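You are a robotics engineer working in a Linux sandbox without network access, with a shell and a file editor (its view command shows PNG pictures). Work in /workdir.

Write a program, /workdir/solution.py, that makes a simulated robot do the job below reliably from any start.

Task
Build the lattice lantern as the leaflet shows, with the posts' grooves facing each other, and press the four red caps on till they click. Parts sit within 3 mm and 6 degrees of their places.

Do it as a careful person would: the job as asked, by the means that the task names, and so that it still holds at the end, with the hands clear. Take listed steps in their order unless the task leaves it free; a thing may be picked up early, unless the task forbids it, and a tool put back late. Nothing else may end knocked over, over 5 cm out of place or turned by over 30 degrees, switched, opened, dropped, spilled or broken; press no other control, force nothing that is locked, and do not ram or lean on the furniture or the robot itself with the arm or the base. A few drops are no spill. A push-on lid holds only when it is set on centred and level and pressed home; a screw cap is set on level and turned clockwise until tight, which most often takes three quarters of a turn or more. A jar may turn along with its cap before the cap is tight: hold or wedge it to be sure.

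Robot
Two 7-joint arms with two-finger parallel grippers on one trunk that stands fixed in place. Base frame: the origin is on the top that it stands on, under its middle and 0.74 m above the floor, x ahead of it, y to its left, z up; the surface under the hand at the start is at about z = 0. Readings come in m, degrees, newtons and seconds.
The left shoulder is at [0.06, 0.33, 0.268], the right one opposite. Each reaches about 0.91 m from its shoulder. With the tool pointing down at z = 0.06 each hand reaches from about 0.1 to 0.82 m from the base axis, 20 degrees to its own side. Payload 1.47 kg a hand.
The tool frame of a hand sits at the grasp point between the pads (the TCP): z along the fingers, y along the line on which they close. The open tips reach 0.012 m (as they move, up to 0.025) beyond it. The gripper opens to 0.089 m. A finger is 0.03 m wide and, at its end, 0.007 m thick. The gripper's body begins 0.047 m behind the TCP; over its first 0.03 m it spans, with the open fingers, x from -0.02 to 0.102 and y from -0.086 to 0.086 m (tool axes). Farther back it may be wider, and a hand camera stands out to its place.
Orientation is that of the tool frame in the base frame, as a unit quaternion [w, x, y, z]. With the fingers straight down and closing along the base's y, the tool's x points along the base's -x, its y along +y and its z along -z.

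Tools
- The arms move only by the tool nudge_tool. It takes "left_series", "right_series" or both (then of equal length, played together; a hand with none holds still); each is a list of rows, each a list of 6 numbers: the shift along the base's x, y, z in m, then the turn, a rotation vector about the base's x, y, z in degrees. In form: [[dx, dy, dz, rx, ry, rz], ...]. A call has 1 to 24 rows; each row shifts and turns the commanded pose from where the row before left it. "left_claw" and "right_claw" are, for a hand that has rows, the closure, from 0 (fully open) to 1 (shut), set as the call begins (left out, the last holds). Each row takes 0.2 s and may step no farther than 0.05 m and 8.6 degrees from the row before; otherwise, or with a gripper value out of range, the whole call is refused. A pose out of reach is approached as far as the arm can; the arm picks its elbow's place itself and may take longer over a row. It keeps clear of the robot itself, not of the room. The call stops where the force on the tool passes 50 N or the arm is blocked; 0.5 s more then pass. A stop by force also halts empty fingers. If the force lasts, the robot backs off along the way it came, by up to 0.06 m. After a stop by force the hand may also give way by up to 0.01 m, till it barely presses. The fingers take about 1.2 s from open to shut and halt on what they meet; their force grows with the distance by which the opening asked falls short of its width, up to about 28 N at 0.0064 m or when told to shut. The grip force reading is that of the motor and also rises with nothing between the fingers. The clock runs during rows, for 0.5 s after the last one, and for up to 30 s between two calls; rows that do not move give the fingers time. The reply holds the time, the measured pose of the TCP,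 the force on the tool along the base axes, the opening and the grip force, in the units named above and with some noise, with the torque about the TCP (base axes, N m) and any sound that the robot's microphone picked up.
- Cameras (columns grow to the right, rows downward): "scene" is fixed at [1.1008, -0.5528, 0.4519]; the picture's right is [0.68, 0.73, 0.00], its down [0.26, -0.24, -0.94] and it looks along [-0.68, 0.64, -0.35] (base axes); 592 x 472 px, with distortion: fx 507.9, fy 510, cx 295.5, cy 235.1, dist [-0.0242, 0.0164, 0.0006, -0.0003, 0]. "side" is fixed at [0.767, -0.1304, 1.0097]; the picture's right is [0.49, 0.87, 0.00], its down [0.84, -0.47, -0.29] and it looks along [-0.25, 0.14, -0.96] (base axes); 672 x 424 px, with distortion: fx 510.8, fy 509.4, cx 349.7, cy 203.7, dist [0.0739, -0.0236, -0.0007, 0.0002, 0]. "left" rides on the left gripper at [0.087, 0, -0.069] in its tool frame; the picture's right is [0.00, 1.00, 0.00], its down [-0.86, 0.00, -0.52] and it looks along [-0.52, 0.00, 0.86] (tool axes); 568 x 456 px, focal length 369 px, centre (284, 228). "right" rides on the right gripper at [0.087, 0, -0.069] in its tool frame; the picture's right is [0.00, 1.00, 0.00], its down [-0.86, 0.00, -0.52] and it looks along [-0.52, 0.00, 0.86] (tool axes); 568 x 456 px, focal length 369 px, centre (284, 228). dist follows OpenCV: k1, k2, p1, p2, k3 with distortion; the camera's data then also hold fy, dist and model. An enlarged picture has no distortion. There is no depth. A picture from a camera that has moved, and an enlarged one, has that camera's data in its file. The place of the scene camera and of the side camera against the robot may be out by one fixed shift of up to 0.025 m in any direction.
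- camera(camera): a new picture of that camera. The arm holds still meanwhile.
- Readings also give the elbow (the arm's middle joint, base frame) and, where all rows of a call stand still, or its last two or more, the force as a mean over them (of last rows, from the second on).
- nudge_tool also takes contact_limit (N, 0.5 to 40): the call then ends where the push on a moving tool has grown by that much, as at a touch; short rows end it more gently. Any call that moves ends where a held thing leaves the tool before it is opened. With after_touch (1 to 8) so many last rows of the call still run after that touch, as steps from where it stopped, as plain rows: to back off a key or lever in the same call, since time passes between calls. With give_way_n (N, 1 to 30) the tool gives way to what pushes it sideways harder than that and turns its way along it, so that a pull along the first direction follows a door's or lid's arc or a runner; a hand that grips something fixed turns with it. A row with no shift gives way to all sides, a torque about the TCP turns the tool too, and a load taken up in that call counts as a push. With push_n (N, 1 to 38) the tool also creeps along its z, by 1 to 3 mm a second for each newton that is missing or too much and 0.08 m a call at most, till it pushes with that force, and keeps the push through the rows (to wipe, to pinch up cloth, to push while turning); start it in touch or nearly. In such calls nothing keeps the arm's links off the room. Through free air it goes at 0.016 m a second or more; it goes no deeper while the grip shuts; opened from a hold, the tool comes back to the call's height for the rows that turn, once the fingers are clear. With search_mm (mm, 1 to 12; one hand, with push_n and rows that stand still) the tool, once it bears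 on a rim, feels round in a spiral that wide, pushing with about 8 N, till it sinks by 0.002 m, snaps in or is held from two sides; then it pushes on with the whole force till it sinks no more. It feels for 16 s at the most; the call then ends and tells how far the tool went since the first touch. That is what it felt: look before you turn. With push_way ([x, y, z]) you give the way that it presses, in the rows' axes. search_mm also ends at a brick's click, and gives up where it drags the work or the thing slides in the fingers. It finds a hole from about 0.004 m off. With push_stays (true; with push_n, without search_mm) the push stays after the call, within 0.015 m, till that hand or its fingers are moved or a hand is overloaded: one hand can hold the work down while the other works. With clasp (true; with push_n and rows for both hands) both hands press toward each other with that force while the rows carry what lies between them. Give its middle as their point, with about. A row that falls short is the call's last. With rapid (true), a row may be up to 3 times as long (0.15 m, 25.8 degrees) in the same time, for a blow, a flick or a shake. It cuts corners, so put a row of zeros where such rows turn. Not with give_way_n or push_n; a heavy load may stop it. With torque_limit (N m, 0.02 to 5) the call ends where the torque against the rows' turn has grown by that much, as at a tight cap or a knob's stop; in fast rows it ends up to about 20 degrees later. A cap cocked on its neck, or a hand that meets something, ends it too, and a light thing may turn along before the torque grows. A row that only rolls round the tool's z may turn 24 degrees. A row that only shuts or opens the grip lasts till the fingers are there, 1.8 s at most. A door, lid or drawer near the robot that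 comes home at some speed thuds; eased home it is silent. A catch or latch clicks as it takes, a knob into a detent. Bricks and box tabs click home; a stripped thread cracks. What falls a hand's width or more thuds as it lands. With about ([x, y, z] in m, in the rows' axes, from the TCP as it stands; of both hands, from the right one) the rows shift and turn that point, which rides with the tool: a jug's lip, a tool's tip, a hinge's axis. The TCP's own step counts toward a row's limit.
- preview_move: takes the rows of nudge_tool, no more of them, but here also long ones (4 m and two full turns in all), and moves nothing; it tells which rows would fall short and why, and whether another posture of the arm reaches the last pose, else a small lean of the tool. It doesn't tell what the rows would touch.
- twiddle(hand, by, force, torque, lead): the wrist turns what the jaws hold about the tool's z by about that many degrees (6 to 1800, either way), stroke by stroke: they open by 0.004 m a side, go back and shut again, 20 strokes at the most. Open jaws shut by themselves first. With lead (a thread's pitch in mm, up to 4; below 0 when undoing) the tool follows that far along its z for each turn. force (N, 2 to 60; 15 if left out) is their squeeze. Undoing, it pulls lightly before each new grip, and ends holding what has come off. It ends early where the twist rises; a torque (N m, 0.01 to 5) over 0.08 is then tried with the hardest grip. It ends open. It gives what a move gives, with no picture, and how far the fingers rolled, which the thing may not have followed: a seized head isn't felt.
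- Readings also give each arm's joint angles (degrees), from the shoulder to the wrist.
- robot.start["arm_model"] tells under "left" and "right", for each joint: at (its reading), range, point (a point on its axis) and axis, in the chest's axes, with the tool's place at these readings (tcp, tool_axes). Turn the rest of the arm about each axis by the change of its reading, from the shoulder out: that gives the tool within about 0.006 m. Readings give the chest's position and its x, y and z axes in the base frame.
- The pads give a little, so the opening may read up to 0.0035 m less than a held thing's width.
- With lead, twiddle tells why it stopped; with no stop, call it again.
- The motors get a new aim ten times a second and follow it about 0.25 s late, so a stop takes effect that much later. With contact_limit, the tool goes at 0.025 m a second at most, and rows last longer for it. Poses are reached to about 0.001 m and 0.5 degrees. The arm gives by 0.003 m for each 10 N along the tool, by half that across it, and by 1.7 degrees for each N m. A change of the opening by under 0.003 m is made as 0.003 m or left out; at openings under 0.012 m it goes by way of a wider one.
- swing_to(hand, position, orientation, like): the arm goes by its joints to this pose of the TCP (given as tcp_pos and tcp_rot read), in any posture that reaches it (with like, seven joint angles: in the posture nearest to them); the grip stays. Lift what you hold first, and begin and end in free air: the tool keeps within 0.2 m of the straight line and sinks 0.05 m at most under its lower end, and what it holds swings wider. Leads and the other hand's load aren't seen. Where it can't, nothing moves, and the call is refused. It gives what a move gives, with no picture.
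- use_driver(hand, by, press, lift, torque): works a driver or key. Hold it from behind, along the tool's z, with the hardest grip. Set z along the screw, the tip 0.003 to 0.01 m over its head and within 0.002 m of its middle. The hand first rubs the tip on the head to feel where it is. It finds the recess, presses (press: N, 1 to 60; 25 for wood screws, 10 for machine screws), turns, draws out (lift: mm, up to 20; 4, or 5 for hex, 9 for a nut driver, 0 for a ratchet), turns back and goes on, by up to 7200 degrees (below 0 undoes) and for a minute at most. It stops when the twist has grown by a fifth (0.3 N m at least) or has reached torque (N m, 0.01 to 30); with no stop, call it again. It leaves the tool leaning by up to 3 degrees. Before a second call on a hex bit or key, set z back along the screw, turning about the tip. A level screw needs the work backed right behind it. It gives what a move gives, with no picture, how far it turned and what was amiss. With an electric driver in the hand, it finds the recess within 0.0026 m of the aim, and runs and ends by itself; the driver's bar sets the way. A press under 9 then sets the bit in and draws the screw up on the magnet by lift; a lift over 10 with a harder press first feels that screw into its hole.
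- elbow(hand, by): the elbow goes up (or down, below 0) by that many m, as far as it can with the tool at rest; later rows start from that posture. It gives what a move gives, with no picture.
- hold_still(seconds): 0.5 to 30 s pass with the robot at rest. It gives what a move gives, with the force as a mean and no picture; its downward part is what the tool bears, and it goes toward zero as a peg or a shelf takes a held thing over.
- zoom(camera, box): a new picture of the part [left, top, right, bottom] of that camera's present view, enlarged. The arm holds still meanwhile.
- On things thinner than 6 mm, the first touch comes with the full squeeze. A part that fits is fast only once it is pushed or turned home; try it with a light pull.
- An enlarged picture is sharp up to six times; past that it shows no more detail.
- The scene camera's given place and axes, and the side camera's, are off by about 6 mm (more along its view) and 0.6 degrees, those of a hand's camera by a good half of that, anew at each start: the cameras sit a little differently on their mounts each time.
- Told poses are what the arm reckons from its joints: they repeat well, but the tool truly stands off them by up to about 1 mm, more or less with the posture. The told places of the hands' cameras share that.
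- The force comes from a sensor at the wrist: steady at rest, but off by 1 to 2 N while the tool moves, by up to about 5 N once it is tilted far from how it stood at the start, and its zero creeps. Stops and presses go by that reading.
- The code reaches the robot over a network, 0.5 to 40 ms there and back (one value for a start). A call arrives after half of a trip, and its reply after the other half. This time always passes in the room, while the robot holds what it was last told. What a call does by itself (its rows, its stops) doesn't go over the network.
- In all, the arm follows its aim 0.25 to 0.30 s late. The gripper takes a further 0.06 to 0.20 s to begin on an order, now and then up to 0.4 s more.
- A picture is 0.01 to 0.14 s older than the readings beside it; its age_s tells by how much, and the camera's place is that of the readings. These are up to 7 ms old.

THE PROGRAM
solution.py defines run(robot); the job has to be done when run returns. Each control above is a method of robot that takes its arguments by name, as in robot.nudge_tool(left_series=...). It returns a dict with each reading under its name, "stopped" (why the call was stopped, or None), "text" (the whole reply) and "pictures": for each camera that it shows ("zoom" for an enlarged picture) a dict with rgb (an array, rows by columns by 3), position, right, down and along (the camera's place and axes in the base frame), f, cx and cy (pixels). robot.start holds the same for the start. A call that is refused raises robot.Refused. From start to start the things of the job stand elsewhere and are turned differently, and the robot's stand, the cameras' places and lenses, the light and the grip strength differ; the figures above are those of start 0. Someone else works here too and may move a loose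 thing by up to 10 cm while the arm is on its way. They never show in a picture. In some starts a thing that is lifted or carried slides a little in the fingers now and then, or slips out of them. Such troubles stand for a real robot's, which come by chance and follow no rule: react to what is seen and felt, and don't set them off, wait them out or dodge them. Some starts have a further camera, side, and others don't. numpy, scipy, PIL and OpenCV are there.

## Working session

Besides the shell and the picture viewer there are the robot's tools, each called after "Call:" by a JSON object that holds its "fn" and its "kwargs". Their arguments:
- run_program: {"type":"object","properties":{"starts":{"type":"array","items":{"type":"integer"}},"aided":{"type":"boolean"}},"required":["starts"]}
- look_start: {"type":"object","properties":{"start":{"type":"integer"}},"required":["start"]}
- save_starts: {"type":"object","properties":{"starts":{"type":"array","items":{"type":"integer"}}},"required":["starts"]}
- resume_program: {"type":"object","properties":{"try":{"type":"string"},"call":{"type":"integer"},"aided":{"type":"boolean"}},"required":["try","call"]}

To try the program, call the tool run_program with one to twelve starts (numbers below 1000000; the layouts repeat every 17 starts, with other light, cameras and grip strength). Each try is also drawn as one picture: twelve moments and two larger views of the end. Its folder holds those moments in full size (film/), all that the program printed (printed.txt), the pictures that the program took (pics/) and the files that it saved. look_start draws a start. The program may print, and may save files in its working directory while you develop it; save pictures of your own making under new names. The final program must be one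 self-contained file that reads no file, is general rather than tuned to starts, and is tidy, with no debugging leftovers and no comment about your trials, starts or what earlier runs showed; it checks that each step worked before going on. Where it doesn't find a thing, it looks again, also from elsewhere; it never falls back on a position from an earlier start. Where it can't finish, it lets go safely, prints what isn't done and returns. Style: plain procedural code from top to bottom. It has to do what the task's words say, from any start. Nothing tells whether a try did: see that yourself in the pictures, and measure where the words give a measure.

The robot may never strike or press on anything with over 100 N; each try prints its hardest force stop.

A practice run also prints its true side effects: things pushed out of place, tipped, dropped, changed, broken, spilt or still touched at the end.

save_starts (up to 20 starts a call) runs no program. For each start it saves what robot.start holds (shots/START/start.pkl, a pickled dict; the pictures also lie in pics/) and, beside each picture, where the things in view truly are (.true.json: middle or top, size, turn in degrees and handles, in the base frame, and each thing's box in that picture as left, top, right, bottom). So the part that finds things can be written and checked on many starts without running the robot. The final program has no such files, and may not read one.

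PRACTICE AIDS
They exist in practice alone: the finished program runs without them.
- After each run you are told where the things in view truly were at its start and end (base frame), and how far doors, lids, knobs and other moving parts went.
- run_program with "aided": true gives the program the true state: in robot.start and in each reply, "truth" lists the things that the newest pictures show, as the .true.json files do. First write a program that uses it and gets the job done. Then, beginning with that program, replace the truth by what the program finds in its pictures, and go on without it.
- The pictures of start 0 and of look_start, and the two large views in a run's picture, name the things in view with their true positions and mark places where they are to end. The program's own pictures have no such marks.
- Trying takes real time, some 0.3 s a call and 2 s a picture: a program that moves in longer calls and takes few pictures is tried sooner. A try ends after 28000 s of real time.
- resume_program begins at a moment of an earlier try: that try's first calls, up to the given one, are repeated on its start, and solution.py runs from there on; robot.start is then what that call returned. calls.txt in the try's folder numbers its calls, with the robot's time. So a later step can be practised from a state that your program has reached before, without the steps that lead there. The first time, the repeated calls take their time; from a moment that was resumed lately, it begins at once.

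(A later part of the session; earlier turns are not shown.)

```bash
cd /workdir && cat src/50_move.py src/55_look.py
```

```text
# ---------------------------------------------------------------- moving

class Setback(Exception):
    """A step did not work; the part is tried again."""


class Lost(Setback):
    """A thing is not where it should be; the work area is surveyed again."""


@contextmanager
def shunning(hand, pose):
    """After a setback on the way to this tool pose, later plans prefer other poses."""
    try:
        yield
    except Setback:
        ARMS[hand]["shunned"].append(pose)
        raise


def call(name, **arguments):
    try:
        reply = getattr(NOW["robot"], name)(**arguments)
    except NOW["robot"].Refused as refusal:
        raise Setback(f"a move was refused: {refusal}") from None
    NOW.update(reply, clicks=NOW["clicks"] + any(word in str(reply.get("heard")) for word in ("click", "snap")))
    return reply


def nudge(hand, rows, **options):
    """Plays rows of shifts and turns. Returns whether they were stopped."""
    for first in range(0, len(rows), 24):
        if call("nudge_tool", **{hand + "_series": np.array(rows[first:first + 24], float).tolist()}, **options)["stopped"]:
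            return True
    return False


def step_to(hand, pose):
    """The shift and the turn (degrees) from the tool's measured pose to this one, in the base's axes."""
    now = tool(hand)
    return np.r_[pose[:3, 3] - now[:3, 3], Rotation.from_matrix(pose[:3, :3] @ now[:3, :3].T).as_rotvec(degrees=True)]


def slide(hand, pose, speed=0.1, **options):
    """Moves straight to a pose. Returns whether something stopped it."""
    step = step_to(hand, pose)
    count = int(max(norm(step[:3]) / (0.2 * speed), norm(step[3:]) / 5)) + 1
    return nudge(hand, [step / count] * count, **options)


def glide(hand, pose, speed=0.1):
    """Moves straight to a pose through free air. With a part in the hand, it minds the slightest touch."""
    if slide(hand, pose, speed, **(dict(contact_limit=6) if ARMS[hand]["held"] else {})):
        raise Setback("the arm was stopped on its way")


def swing(hand, joints, pose, halvings=3):
    """Swings by the joints to this posture and tool pose; in two halves where the way is long, bowed or refused."""
    stops = np.linspace(joints_now(hand), joints, 11)
    poses = chain(ARMS[hand], stops)[:, 7]
    path, reply = poses[:, :3, 3], None
    if not halvings or (np.abs(joints - stops[0]).max() < 130 and path[:, 2].min() > path[[0, -1], 2].min() - 0.03
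                        and norm(path - np.linspace(path[0], path[-1], 11), axis=1).max() < 0.15):
        x, y, z, w = Rotation.from_matrix(pose[:3, :3]).as_quat().tolist()
        try:
            reply = call("swing_to", hand=hand, position=pose[:3, 3].tolist(), orientation=[w, x, y, z],
                         like=(joints * ARMS[hand]["sign"]).tolist())
        except Setback:
            if not halvings:
                raise
    if reply is None:
        swing(hand, stops[5], poses[5], halvings - 1)
        swing(hand, joints, pose, halvings - 1)
    elif reply["stopped"]:
        raise Setback("the arm was stopped on its way")


def can_slide(hand, pose, room=0.006):
    """Whether the tool can stand at this nearby pose, with the arm bent much as it is now."""
    joints, spare = solve_arm(hand, pose, joints_now(hand))
    return (spare[0] > -4 and np.abs(joints - joints_now(hand)).max() < 60 and arm_room(hand, joints)[0] > 0.005
            and hand_room(hand, pose) > room)


def back_off(hand):
    """Moves a hand that stands very close to something to where it has more room."""
    now = tool(hand)
    room = hand_room(hand, now)
    if room < 0.005:
        for reach, way in product((0.02, 0.04, 0.07, 0.11), [(0, 0, 1), -now[:3, 2], *STAR]):
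            poses = [shift(*np.multiply(way, part)) @ now for part in np.linspace(0, reach, 7)[1:]]
            if can_slide(hand, poses[-1], 0.008) and all(hand_room(hand, pose) >= 0.9 * room for pose in poses):
                return glide(hand, poses[-1], 0.04)


def travel(hand, pose, joints=None):
    """Brings the tool to a pose through free air: straight if it is near, else by a swing."""
    distance, angle = gap(tool(hand), pose)
    if distance < 0.13 and angle < 12 and (joints is None or np.abs(joints - joints_now(hand)).max() < 35):
        ends = min(hand_room(hand, tool(hand)), hand_room(hand, pose), 0.01)
        if all(hand_room(hand, tool(hand) @ twist(untwist(inv(tool(hand)) @ pose) * k / 6)) > 0.7 * ends for k in range(1, 6)):
            glide(hand, pose)
            if gap(tool(hand), pose)[0] < 0.005:
                return
    if joints is None:
        (cost,), ((joints,),) = postures(hand, pose)
        if cost == np.inf:
            raise Setback("a pose is out of reach")
    back_off(hand)
    stops = route(hand, joints_now(hand), joints)
    if stops is None:
        raise Setback("no clear way was found")
    for stop in stops:
        swing(hand, stop, pose if stop is stops[-1] else chain(ARMS[hand], stop)[0, 7])


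def open_to(hand, width):
    if abs(NOW[hand + "_width"] - width) > 0.001:
        nudge(hand, [[0] * 6], **{hand + "_claw": float(np.clip(1 - width / FULL_OPENING, 0, 1))})


def park(hand):
    if np.abs(joints_now(hand) - ARMS[hand]["rest"]).max() > 5:
        map_room(hand)
        travel(hand, chain(ARMS[hand], ARMS[hand]["rest"])[0, 7], ARMS[hand]["rest"])


def take_turn(hand, *but):
    """Gets the other arm out of this one's way."""
    park(other(hand))
    map_room(hand, *but)


# ---------------------------------------------------------------- looking

def to_view(picture):
    pose = shift(*picture["position"])
    pose[:3, :3] = Rotation.from_matrix(np.transpose([picture["right"], picture["down"], picture["along"]])).as_matrix()
    return dict(pose=pose, f=picture["f"], centre=np.array([picture["cx"], picture["cy"]]) - 0.5,
                image=np.float32(picture["rgb"]), clear=np.ones(picture["rgb"].shape[:2], np.float32), held=[])


def blank_out(view, corners):
    pixels = np.clip(project(view, corners)[0], -3e4, 3e4)
    cv2.fillConvexPoly(view["clear"], cv2.convexHull(pixels.astype(np.int32)), 0)


def mount_view(view, margin=0.002):
    """Places a hand camera's view by the present mount, and masks the fingers out."""
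    view["pose"] = view["tool"] @ ARMS[view["camera"]]["mount"]
    view["clear"] = np.pad(np.ones(np.subtract(view["image"].shape[:2], 4), np.float32), 2)
    for corners in box_corners(hand_boxes(view["width"])[:8] + [[-margin], [margin]]):
        blank_out(view, carry(view["tool"], corners))
    return view


def zoom(camera, lens, points):
    """A picture enlarged to these points, by a camera that stands and sees as lens says."""
    size = np.array(lens["image"].shape[1::-1])
    pixels = np.clip(project(lens, points)[0], 0, size)
    half = np.clip((np.ptp(pixels, axis=0) / size).max() / 2 + 0.04, 0.09, 0.5) * size
    middle = np.clip((pixels.min(axis=0) + pixels.max(axis=0)) / 2, half, size - half)
    box = np.rint([*(middle - half), *(middle + half)]).astype(int).tolist()
    return call("zoom", camera=camera, box=box)["pictures"]["zoom"]


def snap(hand, points=None):
    """A picture from a hand's camera, enlarged to these points if any are given."""
    nudge(hand, [[0] * 6])
    arm = ARMS[hand]
    if points is None:
        picture = call("camera", camera=hand)["pictures"][hand]
    else:
        picture = zoom(hand, dict(arm["lens"], pose=tool(hand) @ arm["mount"]), points)
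    view = to_view(picture)
    pose = view["pose"] @ inv(TOLD_MOUNT)
    pose[:3, 3] = tool(hand)[:3, 3]
    view.update(camera=hand, tool=pose, width=NOW[hand + "_width"])
    if arm["held"]:
        view["held"] = [(arm["held"]["kind"], pose @ arm["hold"])]
    view["call"] = NOW["calls"]  #DBG
    return mount_view(view, 0.002 if arm["calibrated"] else 0.006)


def snap_scene(points):
    """A picture from the fixed camera, enlarged to these points, with the grippers masked out."""
    lens = ROOM["scene"]
    view = to_view(zoom("scene", dict(lens, pose=lens["error"] @ lens["pose"]), points))
    view.update(camera="scene", pose=lens["error"] @ view["pose"])
    for hand in HANDS:
        for corners in carry(tool(hand), box_corners(hand_boxes(NOW[hand + "_width"]))):
            blank_out(view, corners)
    view["call"] = NOW["calls"]  #DBG
    view["hands"] = [(tool(h), NOW[h + "_width"]) for h in HANDS]  #DBG
    return view


def place_scene_camera():
    """Finds how far the fixed camera stands off its told place, from the things that it sees."""
    items = [(kind, pose) for kind, pose in standing() if kind in STEPS or kind == "base"]
    view = snap_scene(carry(ROOM["mat"], square(*(MAT_HALF + 0.1)) @ np.eye(2, 3)))
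    for wide, angle in ((14, 0.5), (4, 0.5), (2, 0.2)):
        motion, support, _ = fit([view], items, [], (wide, wide, wide, angle, angle, angle))
        view["pose"], ROOM["scene"]["error"] = inv(motion) @ view["pose"], inv(motion) @ ROOM["scene"]["error"]
    ROOM["scene"]["placed"] = support > 0.5
    dbg("scene camera", mmdeg(ROOM["scene"]["error"]), support)  #DBG


def aimed(hand, point, distance, yaw, pitch):
    """The tool pose from which the camera looks at a point from this distance."""
    pose = pointing(yaw, pitch)
    return shift(*(point - carry(pose @ ARMS[hand]["mount"], [0, 0, distance]))) @ pose


def go_to(choices, drawbacks):
    """Takes an open hand to the best of these (hand, pose) that can be reached. Returns that hand, or None."""
    costs = np.array(drawbacks, float)
    for number, (hand, pose) in enumerate(choices):
        map_room(hand, parked=True)
        costs[number] += (postures(hand, pose)[0][0] + 2 * norm(pose[:2, 3] - ARMS[hand]["point"][0, :2])
                          if hand_room(hand, pose) > 0.015 else np.inf)
    for number in np.argsort(costs)[:np.isfinite(costs).sum()]:
        hand, pose = choices[number]
        with suppress(Setback):
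            take_turn(hand)
            if not ARMS[hand]["held"]:
                open_to(hand, FULL_OPENING)
            travel(hand, pose)
            return hand
    return None


def snap_from(choices, drawbacks):
    """A picture from the best of these (hand, pose), in a list that is empty if none can be reached."""
    hand = go_to(choices, drawbacks)
    return [snap(hand)] if hand else []


def survey(variant=0):
    """Pictures of the whole work area from above. Other variants look from other places."""
    views = []
    yaw = heading(ROOM["mat"]) + 180 + (0, 50, -50)[variant % 3]
    for across, along, pitch in ((-0.25, 0.13, -5), (0.06, 0.13, 31), (0.05, 0.37, 31), (-0.07, 0.3, 25),
                                 (-0.25, -0.1, -5), (0.06, -0.1, 31), (0.05, -0.35, 31), (-0.07, -0.28, 25)):
        point = carry(ROOM["mat"], [across, along + (0, 0.09, -0.09)[variant % 3], 0])
        views += snap_from([(hand, aimed(hand, point, 0.56 if pitch < 0 else 0.46, yaw, pitch - less))
                            for hand in HANDS for less in (0, 12)], [0, 1, 0, 1])
    return views


def calibrate(hand, part):
    """Finds where the hand's camera truly sits, from pictures of a part taken all round it."""
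    arm, kind, pose = ARMS[hand], part["kind"], part["pose"]
    middle = carry(pose, SHAPES[kind]["middle"])
    outward = np.degrees(np.arctan2(*(middle - arm["point"][0])[1::-1]))
    views, pivot = [], shift(*middle)
    for yaw, pitch in ((180, 19), (180, -12), (235, 12), (305, 12), (125, 12), (55, 12)):
        views += snap_from([(hand, aimed(hand, middle, distance, outward + yaw, pitch + tilt))
                            for distance, tilt in ((0.29, 0), (0.35, 0), (0.32, -12), (0.32, 12))], [0, 0.3, 0.6, 0.6])

    def misfit(x):
        mount, moved = arm["mount"] @ twist(x[:6]), pose @ twist(x[6:])
        return np.concatenate([x[:6] / np.repeat([0.006, 0.012], 3)] + [
            weight @ untwist(inv(pivot) @ view["pose"] @ inv(view["tool"] @ mount) @ moved @ inv(found) @ pivot)
            for view, found, weight in sightings])

    for margin, doubt in ((0.006, (6, 6, 6, 1, 1, 1.5)), (0.002, (1.5, 1.5, 1.5, 0.4, 0.4, 0.4))):
        sightings = []
        for view in views:
            motion, support, information = fit([mount_view(view, margin)], [(kind, pose)], standing(part), doubt, pivot)
            scatter = 0.1 * inv(information) + np.diag(np.repeat([0.00015, 0.0005], 3) ** 2)
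            if support > 0.5:
                sightings.append((view, motion @ pose, np.linalg.cholesky(inv(scatter)).T))
        if len(sightings) < 4:
            return
        result = least_squares(misfit, np.zeros(12), x_scale=1e-3, loss="soft_l1")
        arm["mount"], pose = arm["mount"] @ twist(result.x[:6]), pose @ twist(result.x[6:])
    arm["calibrated"] = np.std(result.fun) < 2.5
    dbg("calibrated", hand, len(sightings), len(views), np.std(result.fun), mmdeg(inv(TOLD_MOUNT) @ arm["mount"]), "part", mmdeg(pose))  #DBG


def take_stock(views, kinds, guesses=()):
    """Replaces what is known of the loose parts of these kinds by what the views show."""
    kept = [part for part in PARTS if part["kind"] not in kinds or "seat" in part
            or any(part is arm["held"] for arm in ARMS.values())]
    guesses = [*guesses, *standing(*kept)]
    PARTS[:] = kept
    for kind in kinds:
        missing = COUNTS[kind] - sum(part["kind"] == kind for part in PARTS)
        if not missing:
            continue
        area = (ROOM["mat"] @ shift(-0.25), (0.1, 0.15)) if kind == "leaflet" else (ROOM["mat"], MAT_HALF + 0.12)
        doubted = [pose for name, pose in ROOM["doubted"] if name == kind]
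        poses = find(views, kind, missing + len(doubted), standing(), *area, [(p, 0) for name, p in guesses if name == kind])
        poses = ([pose for pose in poses if all(apart(kind, pose, p)[0] > 0.012 for p in doubted)] or poses)[:missing]
        PARTS.extend(dict(kind=kind, pose=pose) for pose in poses)
        for pose in poses if kind + " rack" in SHAPES and ARMS["left"]["calibrated"] and len(built()) < 2 else []:
            rack = shift(*pose[:2, 3], MAT_TOP) @ turn("z", heading(ROOM["mat"]))
            if pose[2, 2] > 0.9 and all(gap(rack, known)[0] > 0.01 for _, known in standing()):
                PARTS.append(dict(kind=kind + " rack", pose=rack))
        dbg("stock", kind, len(poses), "of", missing, *[mmdeg(p) for p in poses])  #DBG


def first_survey():
    """Finds the mat and the large things on it, looking again from elsewhere if need be. Returns the views."""
    views = []
    for variant in range(3):
        views += survey(variant)
        mat = find_mat(views, ROOM["mat"], 0.3, np.arange(-90, 90, 3)) if variant else ROOM["mat"]
        mat = None if mat is None else find_mat(views, mat, 0.06, np.arange(-5, 5.1, 0.5))
        if mat is not None:
            ROOM["mat"] = mat
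            for camera, lens in (("scene", ROOM["scene"]), *((hand, ARMS[hand]["lens"]) for hand in HANDS)):
                TONES[camera] = mat_tone([view["image"] for view in views if view["camera"] == camera] + [lens["image"]])
            take_stock(views, ("frame", "base", "post", "panel", "leaflet"))
            if loose("base") and (loose("leaflet") or variant == 2):
                return views
    raise Lost("the lantern's base is not seen")


def get_ready(robot):
    """Lifts the hands, calibrates their cameras and finds the parts."""
    NOW.update(robot.start, robot=robot, clicks=0)
    make_shapes()
    make_grips()
    for hand in HANDS:
        ARMS[hand] = dict(read_arm(robot.start, hand), lens=to_view(robot.start["pictures"][hand]), mount=TOLD_MOUNT,
                          calibrated=False, held=None, shunned=[])
    ahead = shift(0.45)
    mat = find_mat([to_view(picture) for picture in robot.start["pictures"].values()], ahead, 0.4, np.arange(-90, 90, 3))
    ROOM.update({"mat": ahead if mat is None else mat, "unknown up to": 0.27, "doubted": [], "fumbled": [],
                 "scene": dict(to_view(robot.start["pictures"]["scene"]), error=np.eye(4), placed=False)})
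    for hand in HANDS:
        slide(hand, shift(z=max(0.38 - tool(hand)[2, 3], 0)) @ tool(hand))
    for hand in HANDS:
        park(hand)
    views = first_survey()
    ROOM["unknown up to"] = 0.07
    for hand in HANDS[::-1]:
        for board in sorted(loose("base") + loose("frame"), key=lambda part: norm(part["pose"][:3, 3] - ARMS[hand]["point"][0])):
            if not ARMS[hand]["calibrated"]:
                calibrate(hand, board)
    views = [mount_view(view) for view in views]
    NOW["dbg survey"] = [_slim(v) for v in views]  #DBG
    ROOM["mat"] = find_mat(views, ROOM["mat"], 0.03, np.arange(-1, 1.1, 0.25))
    take_stock(views, tuple(COUNTS))
    ROOM["unknown up to"] = 0
    place_scene_camera()
```

```bash
cd /workdir && cat src/60_plan.py src/65_measure.py
```

```text
# ---------------------------------------------------------------- planning how a part gets to its seat

def built():
    """The base and the parts that are built onto it."""
    return [part for part in PARTS if part["kind"] == "base" or "seat" in part]


def loose(kind):
    return [part for part in PARTS if part["kind"] == kind and "seat" not in part]


def free_seats(kind):
    """For each empty seat of this kind, by its number, the poses in which a part fills it."""
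    base, step = loose("base")[0]["pose"], STEPS[kind]
    taken = [part["seat"] for part in PARTS if part["kind"] == kind and "seat" in part]
    return {seat: np.array([base @ turn("z", 90 * seat) @ shift(*step["at"]) @ turn("z", yaw)
                            for yaw in range(0, 360, step["same"])])
            for seat in range(COUNTS[kind]) if seat not in taken}


def squared(kind, pose):
    """The pose of a round part, rolled about its axis to a set turn; that of any other part as it is."""
    if kind not in ROUND:
        return pose
    x = carry(inv(pose), pose[:3, 3] + (ROOM["mat"][:3, 0] if abs(pose[2, 2]) > 0.98 else [0, 0, 1]))
    return pose @ turn("z", np.degrees(np.arctan2(x[1], x[0])))


def make_grips():
    """Lists each part's grips: its pose in the hand, the tool's pose as it closes on it, the width and a cost."""
    facings = dict(r=[turn("z", yaw) for yaw in range(0, 360, 30)], x=[turn("z", 90), turn("z", -90)],
                   y=[np.eye(4), turn("z", 180)], z=[turn("x", 90), turn("x", -90)])
    for kind, table in GRIPS.items():
        grips = SHAPES[kind]["grips"] = []
        for (axis, width, centre, depths, asides), quarter in product(table, range(4 if kind == "frame" else 1)):
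            middle = turn("z", 90 * quarter) @ shift(*np.divide(centre, 1000))
            for facing, pitch, depth, aside in product(facings[axis], range(0, 360, 15), depths, asides):
                at, back = middle @ facing @ turn("y", pitch), shift(aside / 1000, 0, depth / 1000 - finger_tip(width / 1000))
                hold = inv(at @ back)
                cost = 0.6 * (depth != depths[0]) + abs(centre[0]) / 40
                grips += [dict(hold=hold, grab=at @ turn("x", lean) @ back, width=width / 1000, cost=cost + abs(lean) / 15)
                          for lean in ((0,) if axis == "r" or kind != "rail" else (0, 15, -15))]


def swept_hand(width, back=BACK):
    """The boxes that the hand sweeps as it draws back along the fingers."""
    return hand_boxes(width) - [[0, 0, back], [0, 0, 0]]


def access(hand, poses, height):
    """The cost of working at each tool pose, and the joint angles there, drawn back from it and lifted from it."""
    cost, joints = postures(hand, poses, poses @ shift(z=-BACK), shift(z=height) @ poses)
    for shunned in ARMS[hand]["shunned"]:
        cost += 1.5 * (np.abs(poses - shunned).max(axis=(1, 2)) < 0.1)
    stretch = norm(poses[:, :2, 3] - ARMS[hand]["point"][0, :2], axis=1)
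    return cost + 2.5 * (1 + poses[:, 2, 2]) + 6 * np.maximum(stretch - 0.55, 0), joints


def in_sight(hand, pose, point):
    """Whether nothing stands between the camera, at this tool pose, and a point."""
    line = np.linspace(point, (pose @ ARMS[hand]["mount"])[:3, 3], 24)[3:]
    return ROOM["tree"].query(line)[0].min() > 0.008


def pickings(hand, kind, pose):
    """The ways in which this hand can take a part that lies at this pose."""
    ways = []
    for grip in SHAPES[kind]["grips"]:
        if pose[2, :3] @ grip["grab"][:3, 2] > -0.65:
            continue
        grab = pose @ grip["grab"]
        back = grab @ shift(z=-BACK)
        if floor_room(grab, hand_boxes(grip["width"])) < 0.001 or box_room(back, hand_boxes(FULL_OPENING)) < 0.006:
            continue
        if any(box_room(shift(z=z) @ grab, hand_boxes(grip["width"])) < 0.003 for z in (0.025, 0.05, 0.075)):
            continue
        for play in (0.024, 0.014, 0.007):
            opening = grip["width"] + play
            room = box_room(grab, swept_hand(opening)) if floor_room(grab, hand_boxes(opening)) > 0.001 else 0
            if room > play / 5:
                cost = grip["cost"] + max(1 - room / 0.008, 0) + 0.004 / play + 3 * abs(grab[2, 1])
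                cost += 2 * (not in_sight(hand, back, carry(grab, [0, 0, 0.01])))
                ways.append(dict(grip, hand=hand, opening=opening, cost=cost))
                break
    if not ways:
        return []
    costs, (_, drawn, _) = access(hand, np.array([pose @ way["grab"] for way in ways]), 0.06)
    return [dict(way, cost=way["cost"] + cost, joints=joints) for way, cost, joints in zip(ways, costs, drawn) if cost < np.inf]


def placing(hand, hold, width, goals, depth, drop):
    """The best way to set a held part into one of these poses, or None: the goal, and how far above it to let go."""
    goals = goals[(goals @ inv(hold))[:, 2, 2] < 0.1]
    if not len(goals):
        return None
    poses = goals @ inv(hold)
    costs, (_, _, above) = access(hand, poses, depth + HOVER)
    best, hand_out = dict(cost=np.inf), swept_hand(width + RELEASE)
    for number in np.argsort(costs):
        for rise in np.arange(0, drop + 0.001, 0.002):
            cost, pose = costs[number] + rise * 100, shift(z=rise) @ poses[number]
            if cost >= best["cost"]:
                break
            room = box_room(pose, hand_out) if floor_room(pose, hand_out) > 0.0005 else 0
            if room > 0.001 and all(box_room(shift(z=z) @ pose, hand_boxes(width)) > 0.001 for z in (0.015, 0.03, 0.05)):
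                cost += max(1 - room / 0.006, 0) + 1.5 * (pose[2, 0] < -0.8)
                best = min(best, dict(cost=cost, goal=goals[number], rise=rise, joints=above[number]), key=cost_of)
    return best if best["cost"] < np.inf else None


def seating(hand, kind, hold, width):
    """For each free seat that this hand can fill with a part so held, the best way."""
    ways = {seat: placing(hand, hold, width, goals, STEPS[kind]["depth"], STEPS[kind]["drop"])
            for seat, goals in free_seats(kind).items()}
    return {seat: way for seat, way in ways.items() if way}


def transfers(kind, part, pose, known):
    """The best way to take the part from this pose for each free seat, and for laying it down (seat None)."""
    seats = free_seats(kind)
    best = {seat: dict(cost=100 * DETOUR) for seat in [*seats, None]}
    for hand in HANDS:
        map_room(hand, part, parked=True)
        for way in sorted(pickings(hand, kind, pose), key=cost_of)[:40]:
            if way["cost"] > max(best[seat]["cost"] for seat in seats):
                break
            key = (hand, way["hold"].tobytes())
            if key not in known:
                known[key] = seating(hand, kind, way["hold"], way["width"])
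            for seat, then in [*known[key].items(), (None, dict(cost=DETOUR))]:
                best[seat] = min(best[seat], dict(way, part=part, seat=seat, cost=way["cost"] + then["cost"]), key=cost_of)
    return best


def choose(kind):
    """The next transfer of a part of this kind (or None), and the parts that cannot be taken where they lie.

    The seats are shared out so that the other parts can follow. Those at the sides, the easiest to reach, come last.
    """
    table, stuck, known, seats = [], [], {}, free_seats(kind)
    for part in loose(kind):
        part["pose"] = squared(kind, part["pose"])
        ways = transfers(kind, part, part["pose"], known)
        table.append([min(ways[seat], ways[None], key=cost_of) for seat in seats])
        fumbles = sum(name == kind and apart(kind, pose, part["pose"])[0] < 0.004 for name, pose in ROOM["fumbled"])
        if fumbles > 1 or all("part" not in way for way in table[-1]):
            stuck.append(part)
    aside = [abs((inv(ROOM["mat"]) @ (goals[0] - loose("base")[0]["pose"]))[1, 3]) > 0.027 for goals in seats.values()]
    pairs = zip(*linear_sum_assignment([[way["cost"] for way in row] for row in table]))
    ways = [dict(table[row][column], cost=table[row][column]["cost"] + 10 * aside[column]) for row, column in pairs]
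    return min((way for way in ways if "part" in way), key=cost_of, default=None), stuck


def free_spots(kind):
    """Clear places on the mat, well apart from each other; first those that are roomy and that both hands reach."""
    radius, found = SHAPES[kind]["radius"], []
    spots = grid(ROOM["mat"], MAT_HALF - radius - 0.02, 0.02).reshape(-1, 3) + [0, 0, MAT_TOP]
    room = KDTree(ROOM["cloud"][ROOM["cloud"][:, 2] < 0.1, :2]).query(spots[:, :2])[0] - radius
    reach = np.max([norm(spots - ARMS[hand]["point"][0], axis=1) for hand in HANDS], axis=0)
    for number in np.argsort(reach - 3 * np.minimum(room, 0.08)):
        if room[number] > 0.015 and all(norm(spots[number] - spot) > 0.08 for spot in found):
            found.append(spots[number])
    return found[:8]


def stopover(hand):
    """A way to lay the held part down so that it can be taken to a seat, else back where it was taken; or None."""
    arm, known = ARMS[hand], {}
    part, kind = arm["held"], arm["held"]["kind"]
    rolls = np.array([turn("z", roll) for roll in range(0, 360, 30 if kind in ROUND else 90 if kind == "post" else 360)])
    rests = [resting(kind, tilt) for tilt, _, _ in SHAPES[kind]["rests"][kind in ("post", "panel"):]]
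    rests += [resting(kind, turn("x", -90))] * (kind == "rail")
    map_room(hand, parked=True)
    way = placing(hand, arm["hold"], arm["width"], part["pose"] @ rolls, 0.025, 0.004)
    ways = [dict(way, cost=way["cost"] + DETOUR)] if way else []
    for spot in free_spots(kind):
        for rest, yaw in product(rests, range(0, 360, 45)):
            map_room(hand, parked=True)
            way = placing(hand, arm["hold"], arm["width"], shift(*spot) @ turn("z", yaw) @ rest @ rolls, 0.025, 0.008)
            if way:
                onward = transfers(kind, part, squared(kind, way["goal"]), known)
                ways.append(dict(way, cost=way["cost"] + min(map(cost_of, onward.values()))))
        if any(way["cost"] < 6 for way in ways):
            break
    return min(ways, key=cost_of, default=None)


def drag_paths(part):
    """The paths along which a part can be drawn over what it lies on, shortest first: length, corner and end."""
    kind, mat = part["kind"], ROOM["mat"]
    skin, middle = carry(part["pose"], SHAPES[kind]["skin"]), carry(part["pose"], SHAPES[kind]["middle"])
    low = skin[skin[:, 2] < MAT_TOP - 0.005]
    here = carry(inv(mat), middle)[:2]
    bounds = TABLE if len(low) else np.array([0.01 - MAT_HALF, MAT_HALF - 0.01])

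    def room(offset):
        place = here + offset @ mat[:3, :2]
        if (place < np.minimum(bounds[0], here) - 1e-6).any() or (place > np.maximum(bounds[1], here) + 1e-6).any():
            return -1
        rooms = [outside(name, carry(inv(pose), skin + offset)).min() for name, pose in standing(part)
                 if norm(carry(pose, SHAPES[name]["middle"]) - middle - offset) < SHAPES[name]["radius"] + 0.08]
        return min([(np.abs(carry(inv(mat), low + offset)[:, :2]) - MAT_HALF).max(axis=1).min(initial=1), *rooms])

    def walk(start, step, count):
        return list(takewhile(lambda offset: room(offset) > need, (start + step * n for n in range(1, count))))

    start = np.zeros(3)
    need = np.clip(room(start) - 0.001, -0.004, 0.004)
    corners = [start, *walk(start, 0.02 * mat[:3, 1], 20), *walk(start, -0.02 * mat[:3, 1], 20)]
    paths = [(norm(corner) + norm(end - corner), corner, end) for corner in corners
             for end in [corner, *walk(corner, 0.002 * mat[:3, 0], 50)[::-4], *walk(corner, -0.002 * mat[:3, 0], 50)[::-4]]]
    return sorted((path for path in paths if path[0] > 0.005), key=lambda path: path[0])


def touching(part, corner, end):
    """The best way to rest the shut fingers on a part while it is drawn along a path: hand, tool pose and joints."""
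    kind, pose = part["kind"], part["pose"]
    skin, middle = carry(pose, SHAPES[kind]["skin"]), carry(pose, SHAPES[kind]["middle"])
    top = shift(*middle[:2], skin[np.argsort(norm(skin[:, :2] - middle[:2], axis=1))[:30], 2].max())
    lengthwise = np.degrees(np.arctan2(*pose[1::-1, 2 if kind in ROUND else 0]))
    turns = list(product(range(0, 360, 45), (0, 15, -15, 30, -30)))
    poses = np.array([top @ pointing(lengthwise + yaw) @ turn("x", lean) @ shift(0, 0.007 * np.sign(lean), -finger_tip(0))
                      for yaw, lean in turns])
    shifts = [shift(*offset) for offset in (*np.linspace(0 * corner, corner, 9), *np.linspace(corner, end, 4))]
    ways = [dict(cost=np.inf)]
    for hand in HANDS:
        map_room(hand, part, parked=True)
        costs, (_, drawn, _) = access(hand, poses, 0.02)
        costs += postures(hand, poses, shifts[4] @ poses, shifts[8] @ poses, shifts[-1] @ poses)[0]
        ways += [dict(hand=hand, touch=touch, joints=joints, cost=cost + 2 * (yaw % 180 != 0))
                 for touch, joints, cost, (yaw, _) in zip(poses, drawn, costs, turns)
                 if cost < np.inf and all(box_room(moved @ touch, swept_hand(0)) > 0.002 for moved in shifts)]
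    return min(ways, key=cost_of)


def dragging(part):
    """The best way to draw a low part to where it can be gripped, or None."""
    kind, best, known, longest = part["kind"], dict(cost=np.inf), {}, 1
    if carry(part["pose"], SHAPES[kind]["corners"])[:, 2].max() > 0.06:
        return None
    for length, corner, end in drag_paths(part):
        if length > longest:
            break
        onward = min(transfers(kind, part, squared(kind, shift(*end) @ part["pose"]), known).values(), key=cost_of)
        if "part" in onward and onward["cost"] < best["cost"]:
            way = touching(part, corner, end)
            best = min(best, dict(way, path=(corner, end), cost=onward["cost"] + way["cost"] / 4 + 4 * length), key=cost_of)
            longest = min(longest, length + 0.05 if best["cost"] < np.inf else 1)
    return best if "hand" in best else None


# ---------------------------------------------------------------- measuring from close by

def look_twice(hand, points):
    """Two pictures, enlarged to these points, from a little to either side of where the hand is."""
    middle, views = tool(hand), []
    for side in (1, -1):
        poses = (middle @ shift(y=side * reach) for reach in (0.025, 0.012))
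        glide(hand, next((pose for pose in poses if can_slide(hand, pose)), middle))
        views.append(snap(hand, points))
    return views


def around(kind, pose, margin):
    """The corners of a box round the part."""
    corners = SHAPES[kind]["corners"]
    return carry(pose, box_corners(np.array([[corners.min(axis=0) - margin, corners.max(axis=0) + margin]]))[0])


def like(kind, pose, old):
    """The pose, turned in one of the ways that leave the part as it is, so that it comes nearest to an old one."""
    flips = [np.eye(4)] + [shift(z=2 * SHAPES[kind]["middle"][2]) @ turn("x", 180)] * (kind in ("rail", "panel"))
    yaws = range(0, 360, 1 if kind in ROUND else STEPS[kind]["same"])
    return max((pose @ flip @ turn("z", yaw) for flip in flips for yaw in yaws), key=lambda p: np.vdot(p[:3, :3], old[:3, :3]))


def apart(kind, a, b):
    """The distance between the middles of a part at two poses, and the angle between them."""
    middle = shift(*SHAPES[kind]["middle"])
    return gap(a @ middle, like(kind, b, a) @ middle)


def measure_part(hand, part):
    """Measures the part in front of the hand."""
    kind, pose = part["kind"], part["pose"]
    views = look_twice(hand, around(kind, pose, 0.014))
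    near = shift(*carry(pose, SHAPES[kind]["middle"])[:2]) @ turn("z", heading(ROOM["mat"]))
    poses = find(views, kind, 1, standing(part), near, (0.01, 0.01), [(pose, 0)])
    dbg("measured", kind, mmdeg(pose), "->", *map(mmdeg, poses), versus(kind, poses))  #DBG
    if not poses:
        ROOM["doubted"].append((kind, pose))
        raise Lost(f"the {kind} is not where it was")
    part["pose"] = like(kind, poses[0], pose)


def inspect(part):
    """Measures a part from close by, from wherever a hand can see it."""
    part["inspected"] = True
    middle = carry(part["pose"], SHAPES[part["kind"]]["middle"])
    choices = [(hand, aimed(hand, middle, 0.2, yaw, pitch)) for hand in HANDS for yaw in range(0, 360, 45) for pitch in (0, 25)]
    map_room("left", part, parked=True)
    hand = go_to(choices, [2 * (not in_sight(hand, pose, middle)) for hand, pose in choices])
    if hand:
        measure_part(hand, part)


def snap_lantern(points):
    """The fixed camera's view of these points, placed by the lantern's edges. It comes in a list, which may be empty."""
    if not ROOM["scene"]["placed"]:
        return []
    view = snap_scene(points)
    held = [(arm["held"]["kind"], tool(hand) @ arm["hold"]) for hand, arm in ARMS.items() if arm["held"]]
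    motion, support, _ = fit([view], [(part["kind"], part["pose"]) for part in built()], standing(*built()) + held,
                             (1.5, 1.5, 1.5, 0.01, 0.01, 0.01))
    dbg("  scene", mmdeg(motion), support)  #DBG
    return [dict(view, pose=inv(motion) @ view["pose"]) if support > 0.4 else view]


def measure_hold(hand, below):
    """Measures how the part, held over a point, sits between the fingers. Returns whether it could be seen."""
    arm = ARMS[hand]
    kind = arm["held"]["kind"]
    box = around(kind, tool(hand) @ arm["hold"], 0.015)
    views = [dict(snap(hand, box), held=[]), *snap_lantern(np.r_[box, below + 0.05 * STAR])]
    pose, pads = views[0]["tool"] @ arm["hold"], views[0]["tool"] @ shift(z=0.012)
    down = pads[:3, 1] * pads[2, 1] - [0, 0, 1]
    slips = [*(0.6 * SAG * pads[:3, :3] @ [x, 0, z] for x, z in product((0, 1, -1), repeat=2)), SAG * down]
    narrow, wide = (1, 0.5, 2, 0.7, 2, 1.5), (5, 1, 5, 1.5, 8, 4)
    tries = [(pose, narrow, 0)] + [(shift(*slip) @ pose, wide, 0.12) for slip in slips]
    fits = scored_fits(views, kind, standing(), tries, pads)
    motion, support, _ = fit(views, [(kind, fits[0]["pose"])], standing(), narrow, pads)
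    dbg("hold", kind, *[(mmdeg(inv(pads) @ f["pose"] @ inv(pose) @ pads), round(2 - float(f["cost"]), 2), round(float(f["support"]), 2)) for f in fits[:2]], mmdeg(inv(pads) @ motion @ pads), support, versus(kind, [pose, motion @ fits[0]["pose"]]))  #DBG
    if support < 0.4:
        return False
    arm["hold"] = inv(views[0]["tool"]) @ motion @ fits[0]["pose"]
    distance, angle = apart(kind, pose, motion @ fits[0]["pose"])
    if distance > 0.006 or angle > 5:
        raise Setback(f"the {kind} has slid in the fingers")
    return True


def anchors(kind, goal):
    """The built parts that a seat is made of, each with the point where the new part first meets it."""
    corners, found = SHAPES[kind]["corners"], []
    for part in built():
        if part["kind"] == STEPS[kind]["host"]:
            middle = carry(inv(goal), part["pose"][:3, 3])[:2]
            nearest = np.clip(middle, corners.min(axis=0)[:2], corners.max(axis=0)[:2])
            mouth = corners[:, 2].min() + STEPS[kind]["depth"]
            found.append((norm(middle - nearest), part, carry(goal, [*nearest, mouth])))
    return [(part, point) for distance, part, point in found if distance < min(entry[0] for entry in found) + 0.02]


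def sight_of(hand, pose, hosts):
    """How many points on the hosts' edges, near their anchors, the camera would see from this tool pose."""
    arm = ARMS[hand]
    view = mount_view(dict(arm["lens"], camera=hand, tool=pose, width=NOW[hand + "_width"]))
    parts = [part for part, _ in hosts]
    others = standing(*parts) + [(arm["held"]["kind"], pose @ arm["hold"])]
    points = visible_edges(view, [(part["kind"], part["pose"]) for part in parts], others, 10000)[0]
    return sum(np.sqrt(np.sum(norm(points - anchor, axis=1) < 0.05)) for _, anchor in hosts)


def measure_lantern(views):
    """Moves all that is built to where the views show it. Returns whether they do."""
    parts = built()
    items = [(part["kind"], part["pose"]) for part in parts]
    pivot = loose("base")[0]["pose"] @ shift(z=0.026)
    fits = [fit(views, items, standing(*parts), (wide, wide, 1, 0.02, 0.02, 0.7 * wide), pivot) for wide in (1.5, 6)]
    motion, support, _ = fits[int(fits[1][1] > fits[0][1] + 0.1)]
    dbg("lantern", *[(mmdeg(inv(pivot) @ f[0] @ pivot), round(float(f[1]), 2)) for f in fits])  #DBG
    for part in parts if support > 0.35 else []:
        part["pose"] = motion @ part["pose"]
    return support > 0.35


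def measure_seat(hand, kind, goal):
    """Where a seat, thought to be at goal, truly is, from pictures taken with the part held over it."""
    base = loose("base")[0]
    home, hosts = inv(base["pose"]) @ goal, anchors(kind, goal)
    poses = [tool(hand) @ shift(z=-back) for back in (0.05, 0.1)]
    poses = [tool(hand)] + [pose for pose in poses if can_slide(hand, pose, 0.01)]
    sights = np.array([sight_of(hand, pose, hosts) for pose in poses])
    glide(hand, poses[np.argmax(sights >= 0.8 * sights.max())])
    whole = STEPS[kind]["host"] in ("base", "frame")
    points = [around(part["kind"], part["pose"], 0) if whole else anchor + 0.03 * STAR for part, anchor in hosts]
    views = look_twice(hand, np.concatenate(points))
    if not measure_lantern(views):
        raise Lost("the lantern is not where it was")
    goal = base["pose"] @ home
    planned, seen = [], []
    for part, anchor in anchors(kind, goal):
        motion = np.eye(4)
        if part is not base:
            change, support, _ = fit(views, [(part["kind"], part["pose"])], standing(part), (1, 1, 0.5, 0.3, 0.3, 2), shift(*anchor))
            part["pose"] = change @ part["pose"] if support > 0.4 else part["pose"]
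            motion = like(part["kind"], part["pose"], base["pose"] @ part["home"]) @ inv(base["pose"] @ part["home"])
            dbg("  host", part["kind"], mmdeg(shift(*-anchor) @ change @ shift(*anchor)), support, "total", mmdeg(shift(*-anchor) @ motion @ shift(*anchor)), versus(part["kind"], [part["pose"]]))  #DBG
        planned.extend(anchor + 0.003 * np.r_[np.eye(3)[:2], -np.eye(3)[:2]])
        seen.extend(carry(motion, planned[-4:]))
    before, after = np.mean(planned, axis=0), np.mean(seen, axis=0)
    spin = np.vdot((planned - before) @ [1, 1j, 0], (seen - after) @ [1, 1j, 0])
    dbg("seat", kind, "sights", sights, "moved", (after - before) * 1000, np.angle(spin, deg=True), "base", versus("base", [base["pose"]]))  #DBG
    return shift(*after) @ turn("z", np.angle(spin, deg=True)) @ shift(*-before) @ goal, home


def measure_fit(hand, part, home):
    """How far a part that the hand has just left is from its seat: sideways, upwards and by its turn."""
    kind, base = part["kind"], loose("base")[0]
    map_room(hand)
    if box_room(tool(hand), hand_boxes(FULL_OPENING)) > 0.005:
        open_to(hand, FULL_OPENING)
    views = look_twice(hand, around(kind, base["pose"] @ home, 0.015))
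    measure_lantern(views)
    goal, spread = base["pose"] @ home, (1.5, 1.5, 2, 1.5, 1.5, 2)
    views += snap_lantern(around(kind, goal, 0.04))
    fits = scored_fits(views, kind, standing(part), [(goal, spread, 0), (part["pose"], spread, 0.05), (goal, LEANING, 0.2)])
    part["pose"] = fits[0]["pose"]
    off = carry(part["pose"], SHAPES[kind]["middle"]) - carry(goal, SHAPES[kind]["middle"])
    dbg("seated", kind, off * 1000, apart(kind, goal, part["pose"])[1], [(round(2 - float(f["cost"]), 2), round(float(f["support"]), 2), f["handicap"]) for f in fits], versus(kind, [part["pose"]]))  #DBG
    if fits[0]["support"] < 0.35:
        raise Lost(f"the {kind} is not seen in its seat")
    return norm(off[:2]), off[2], apart(kind, goal, part["pose"])[1]
```

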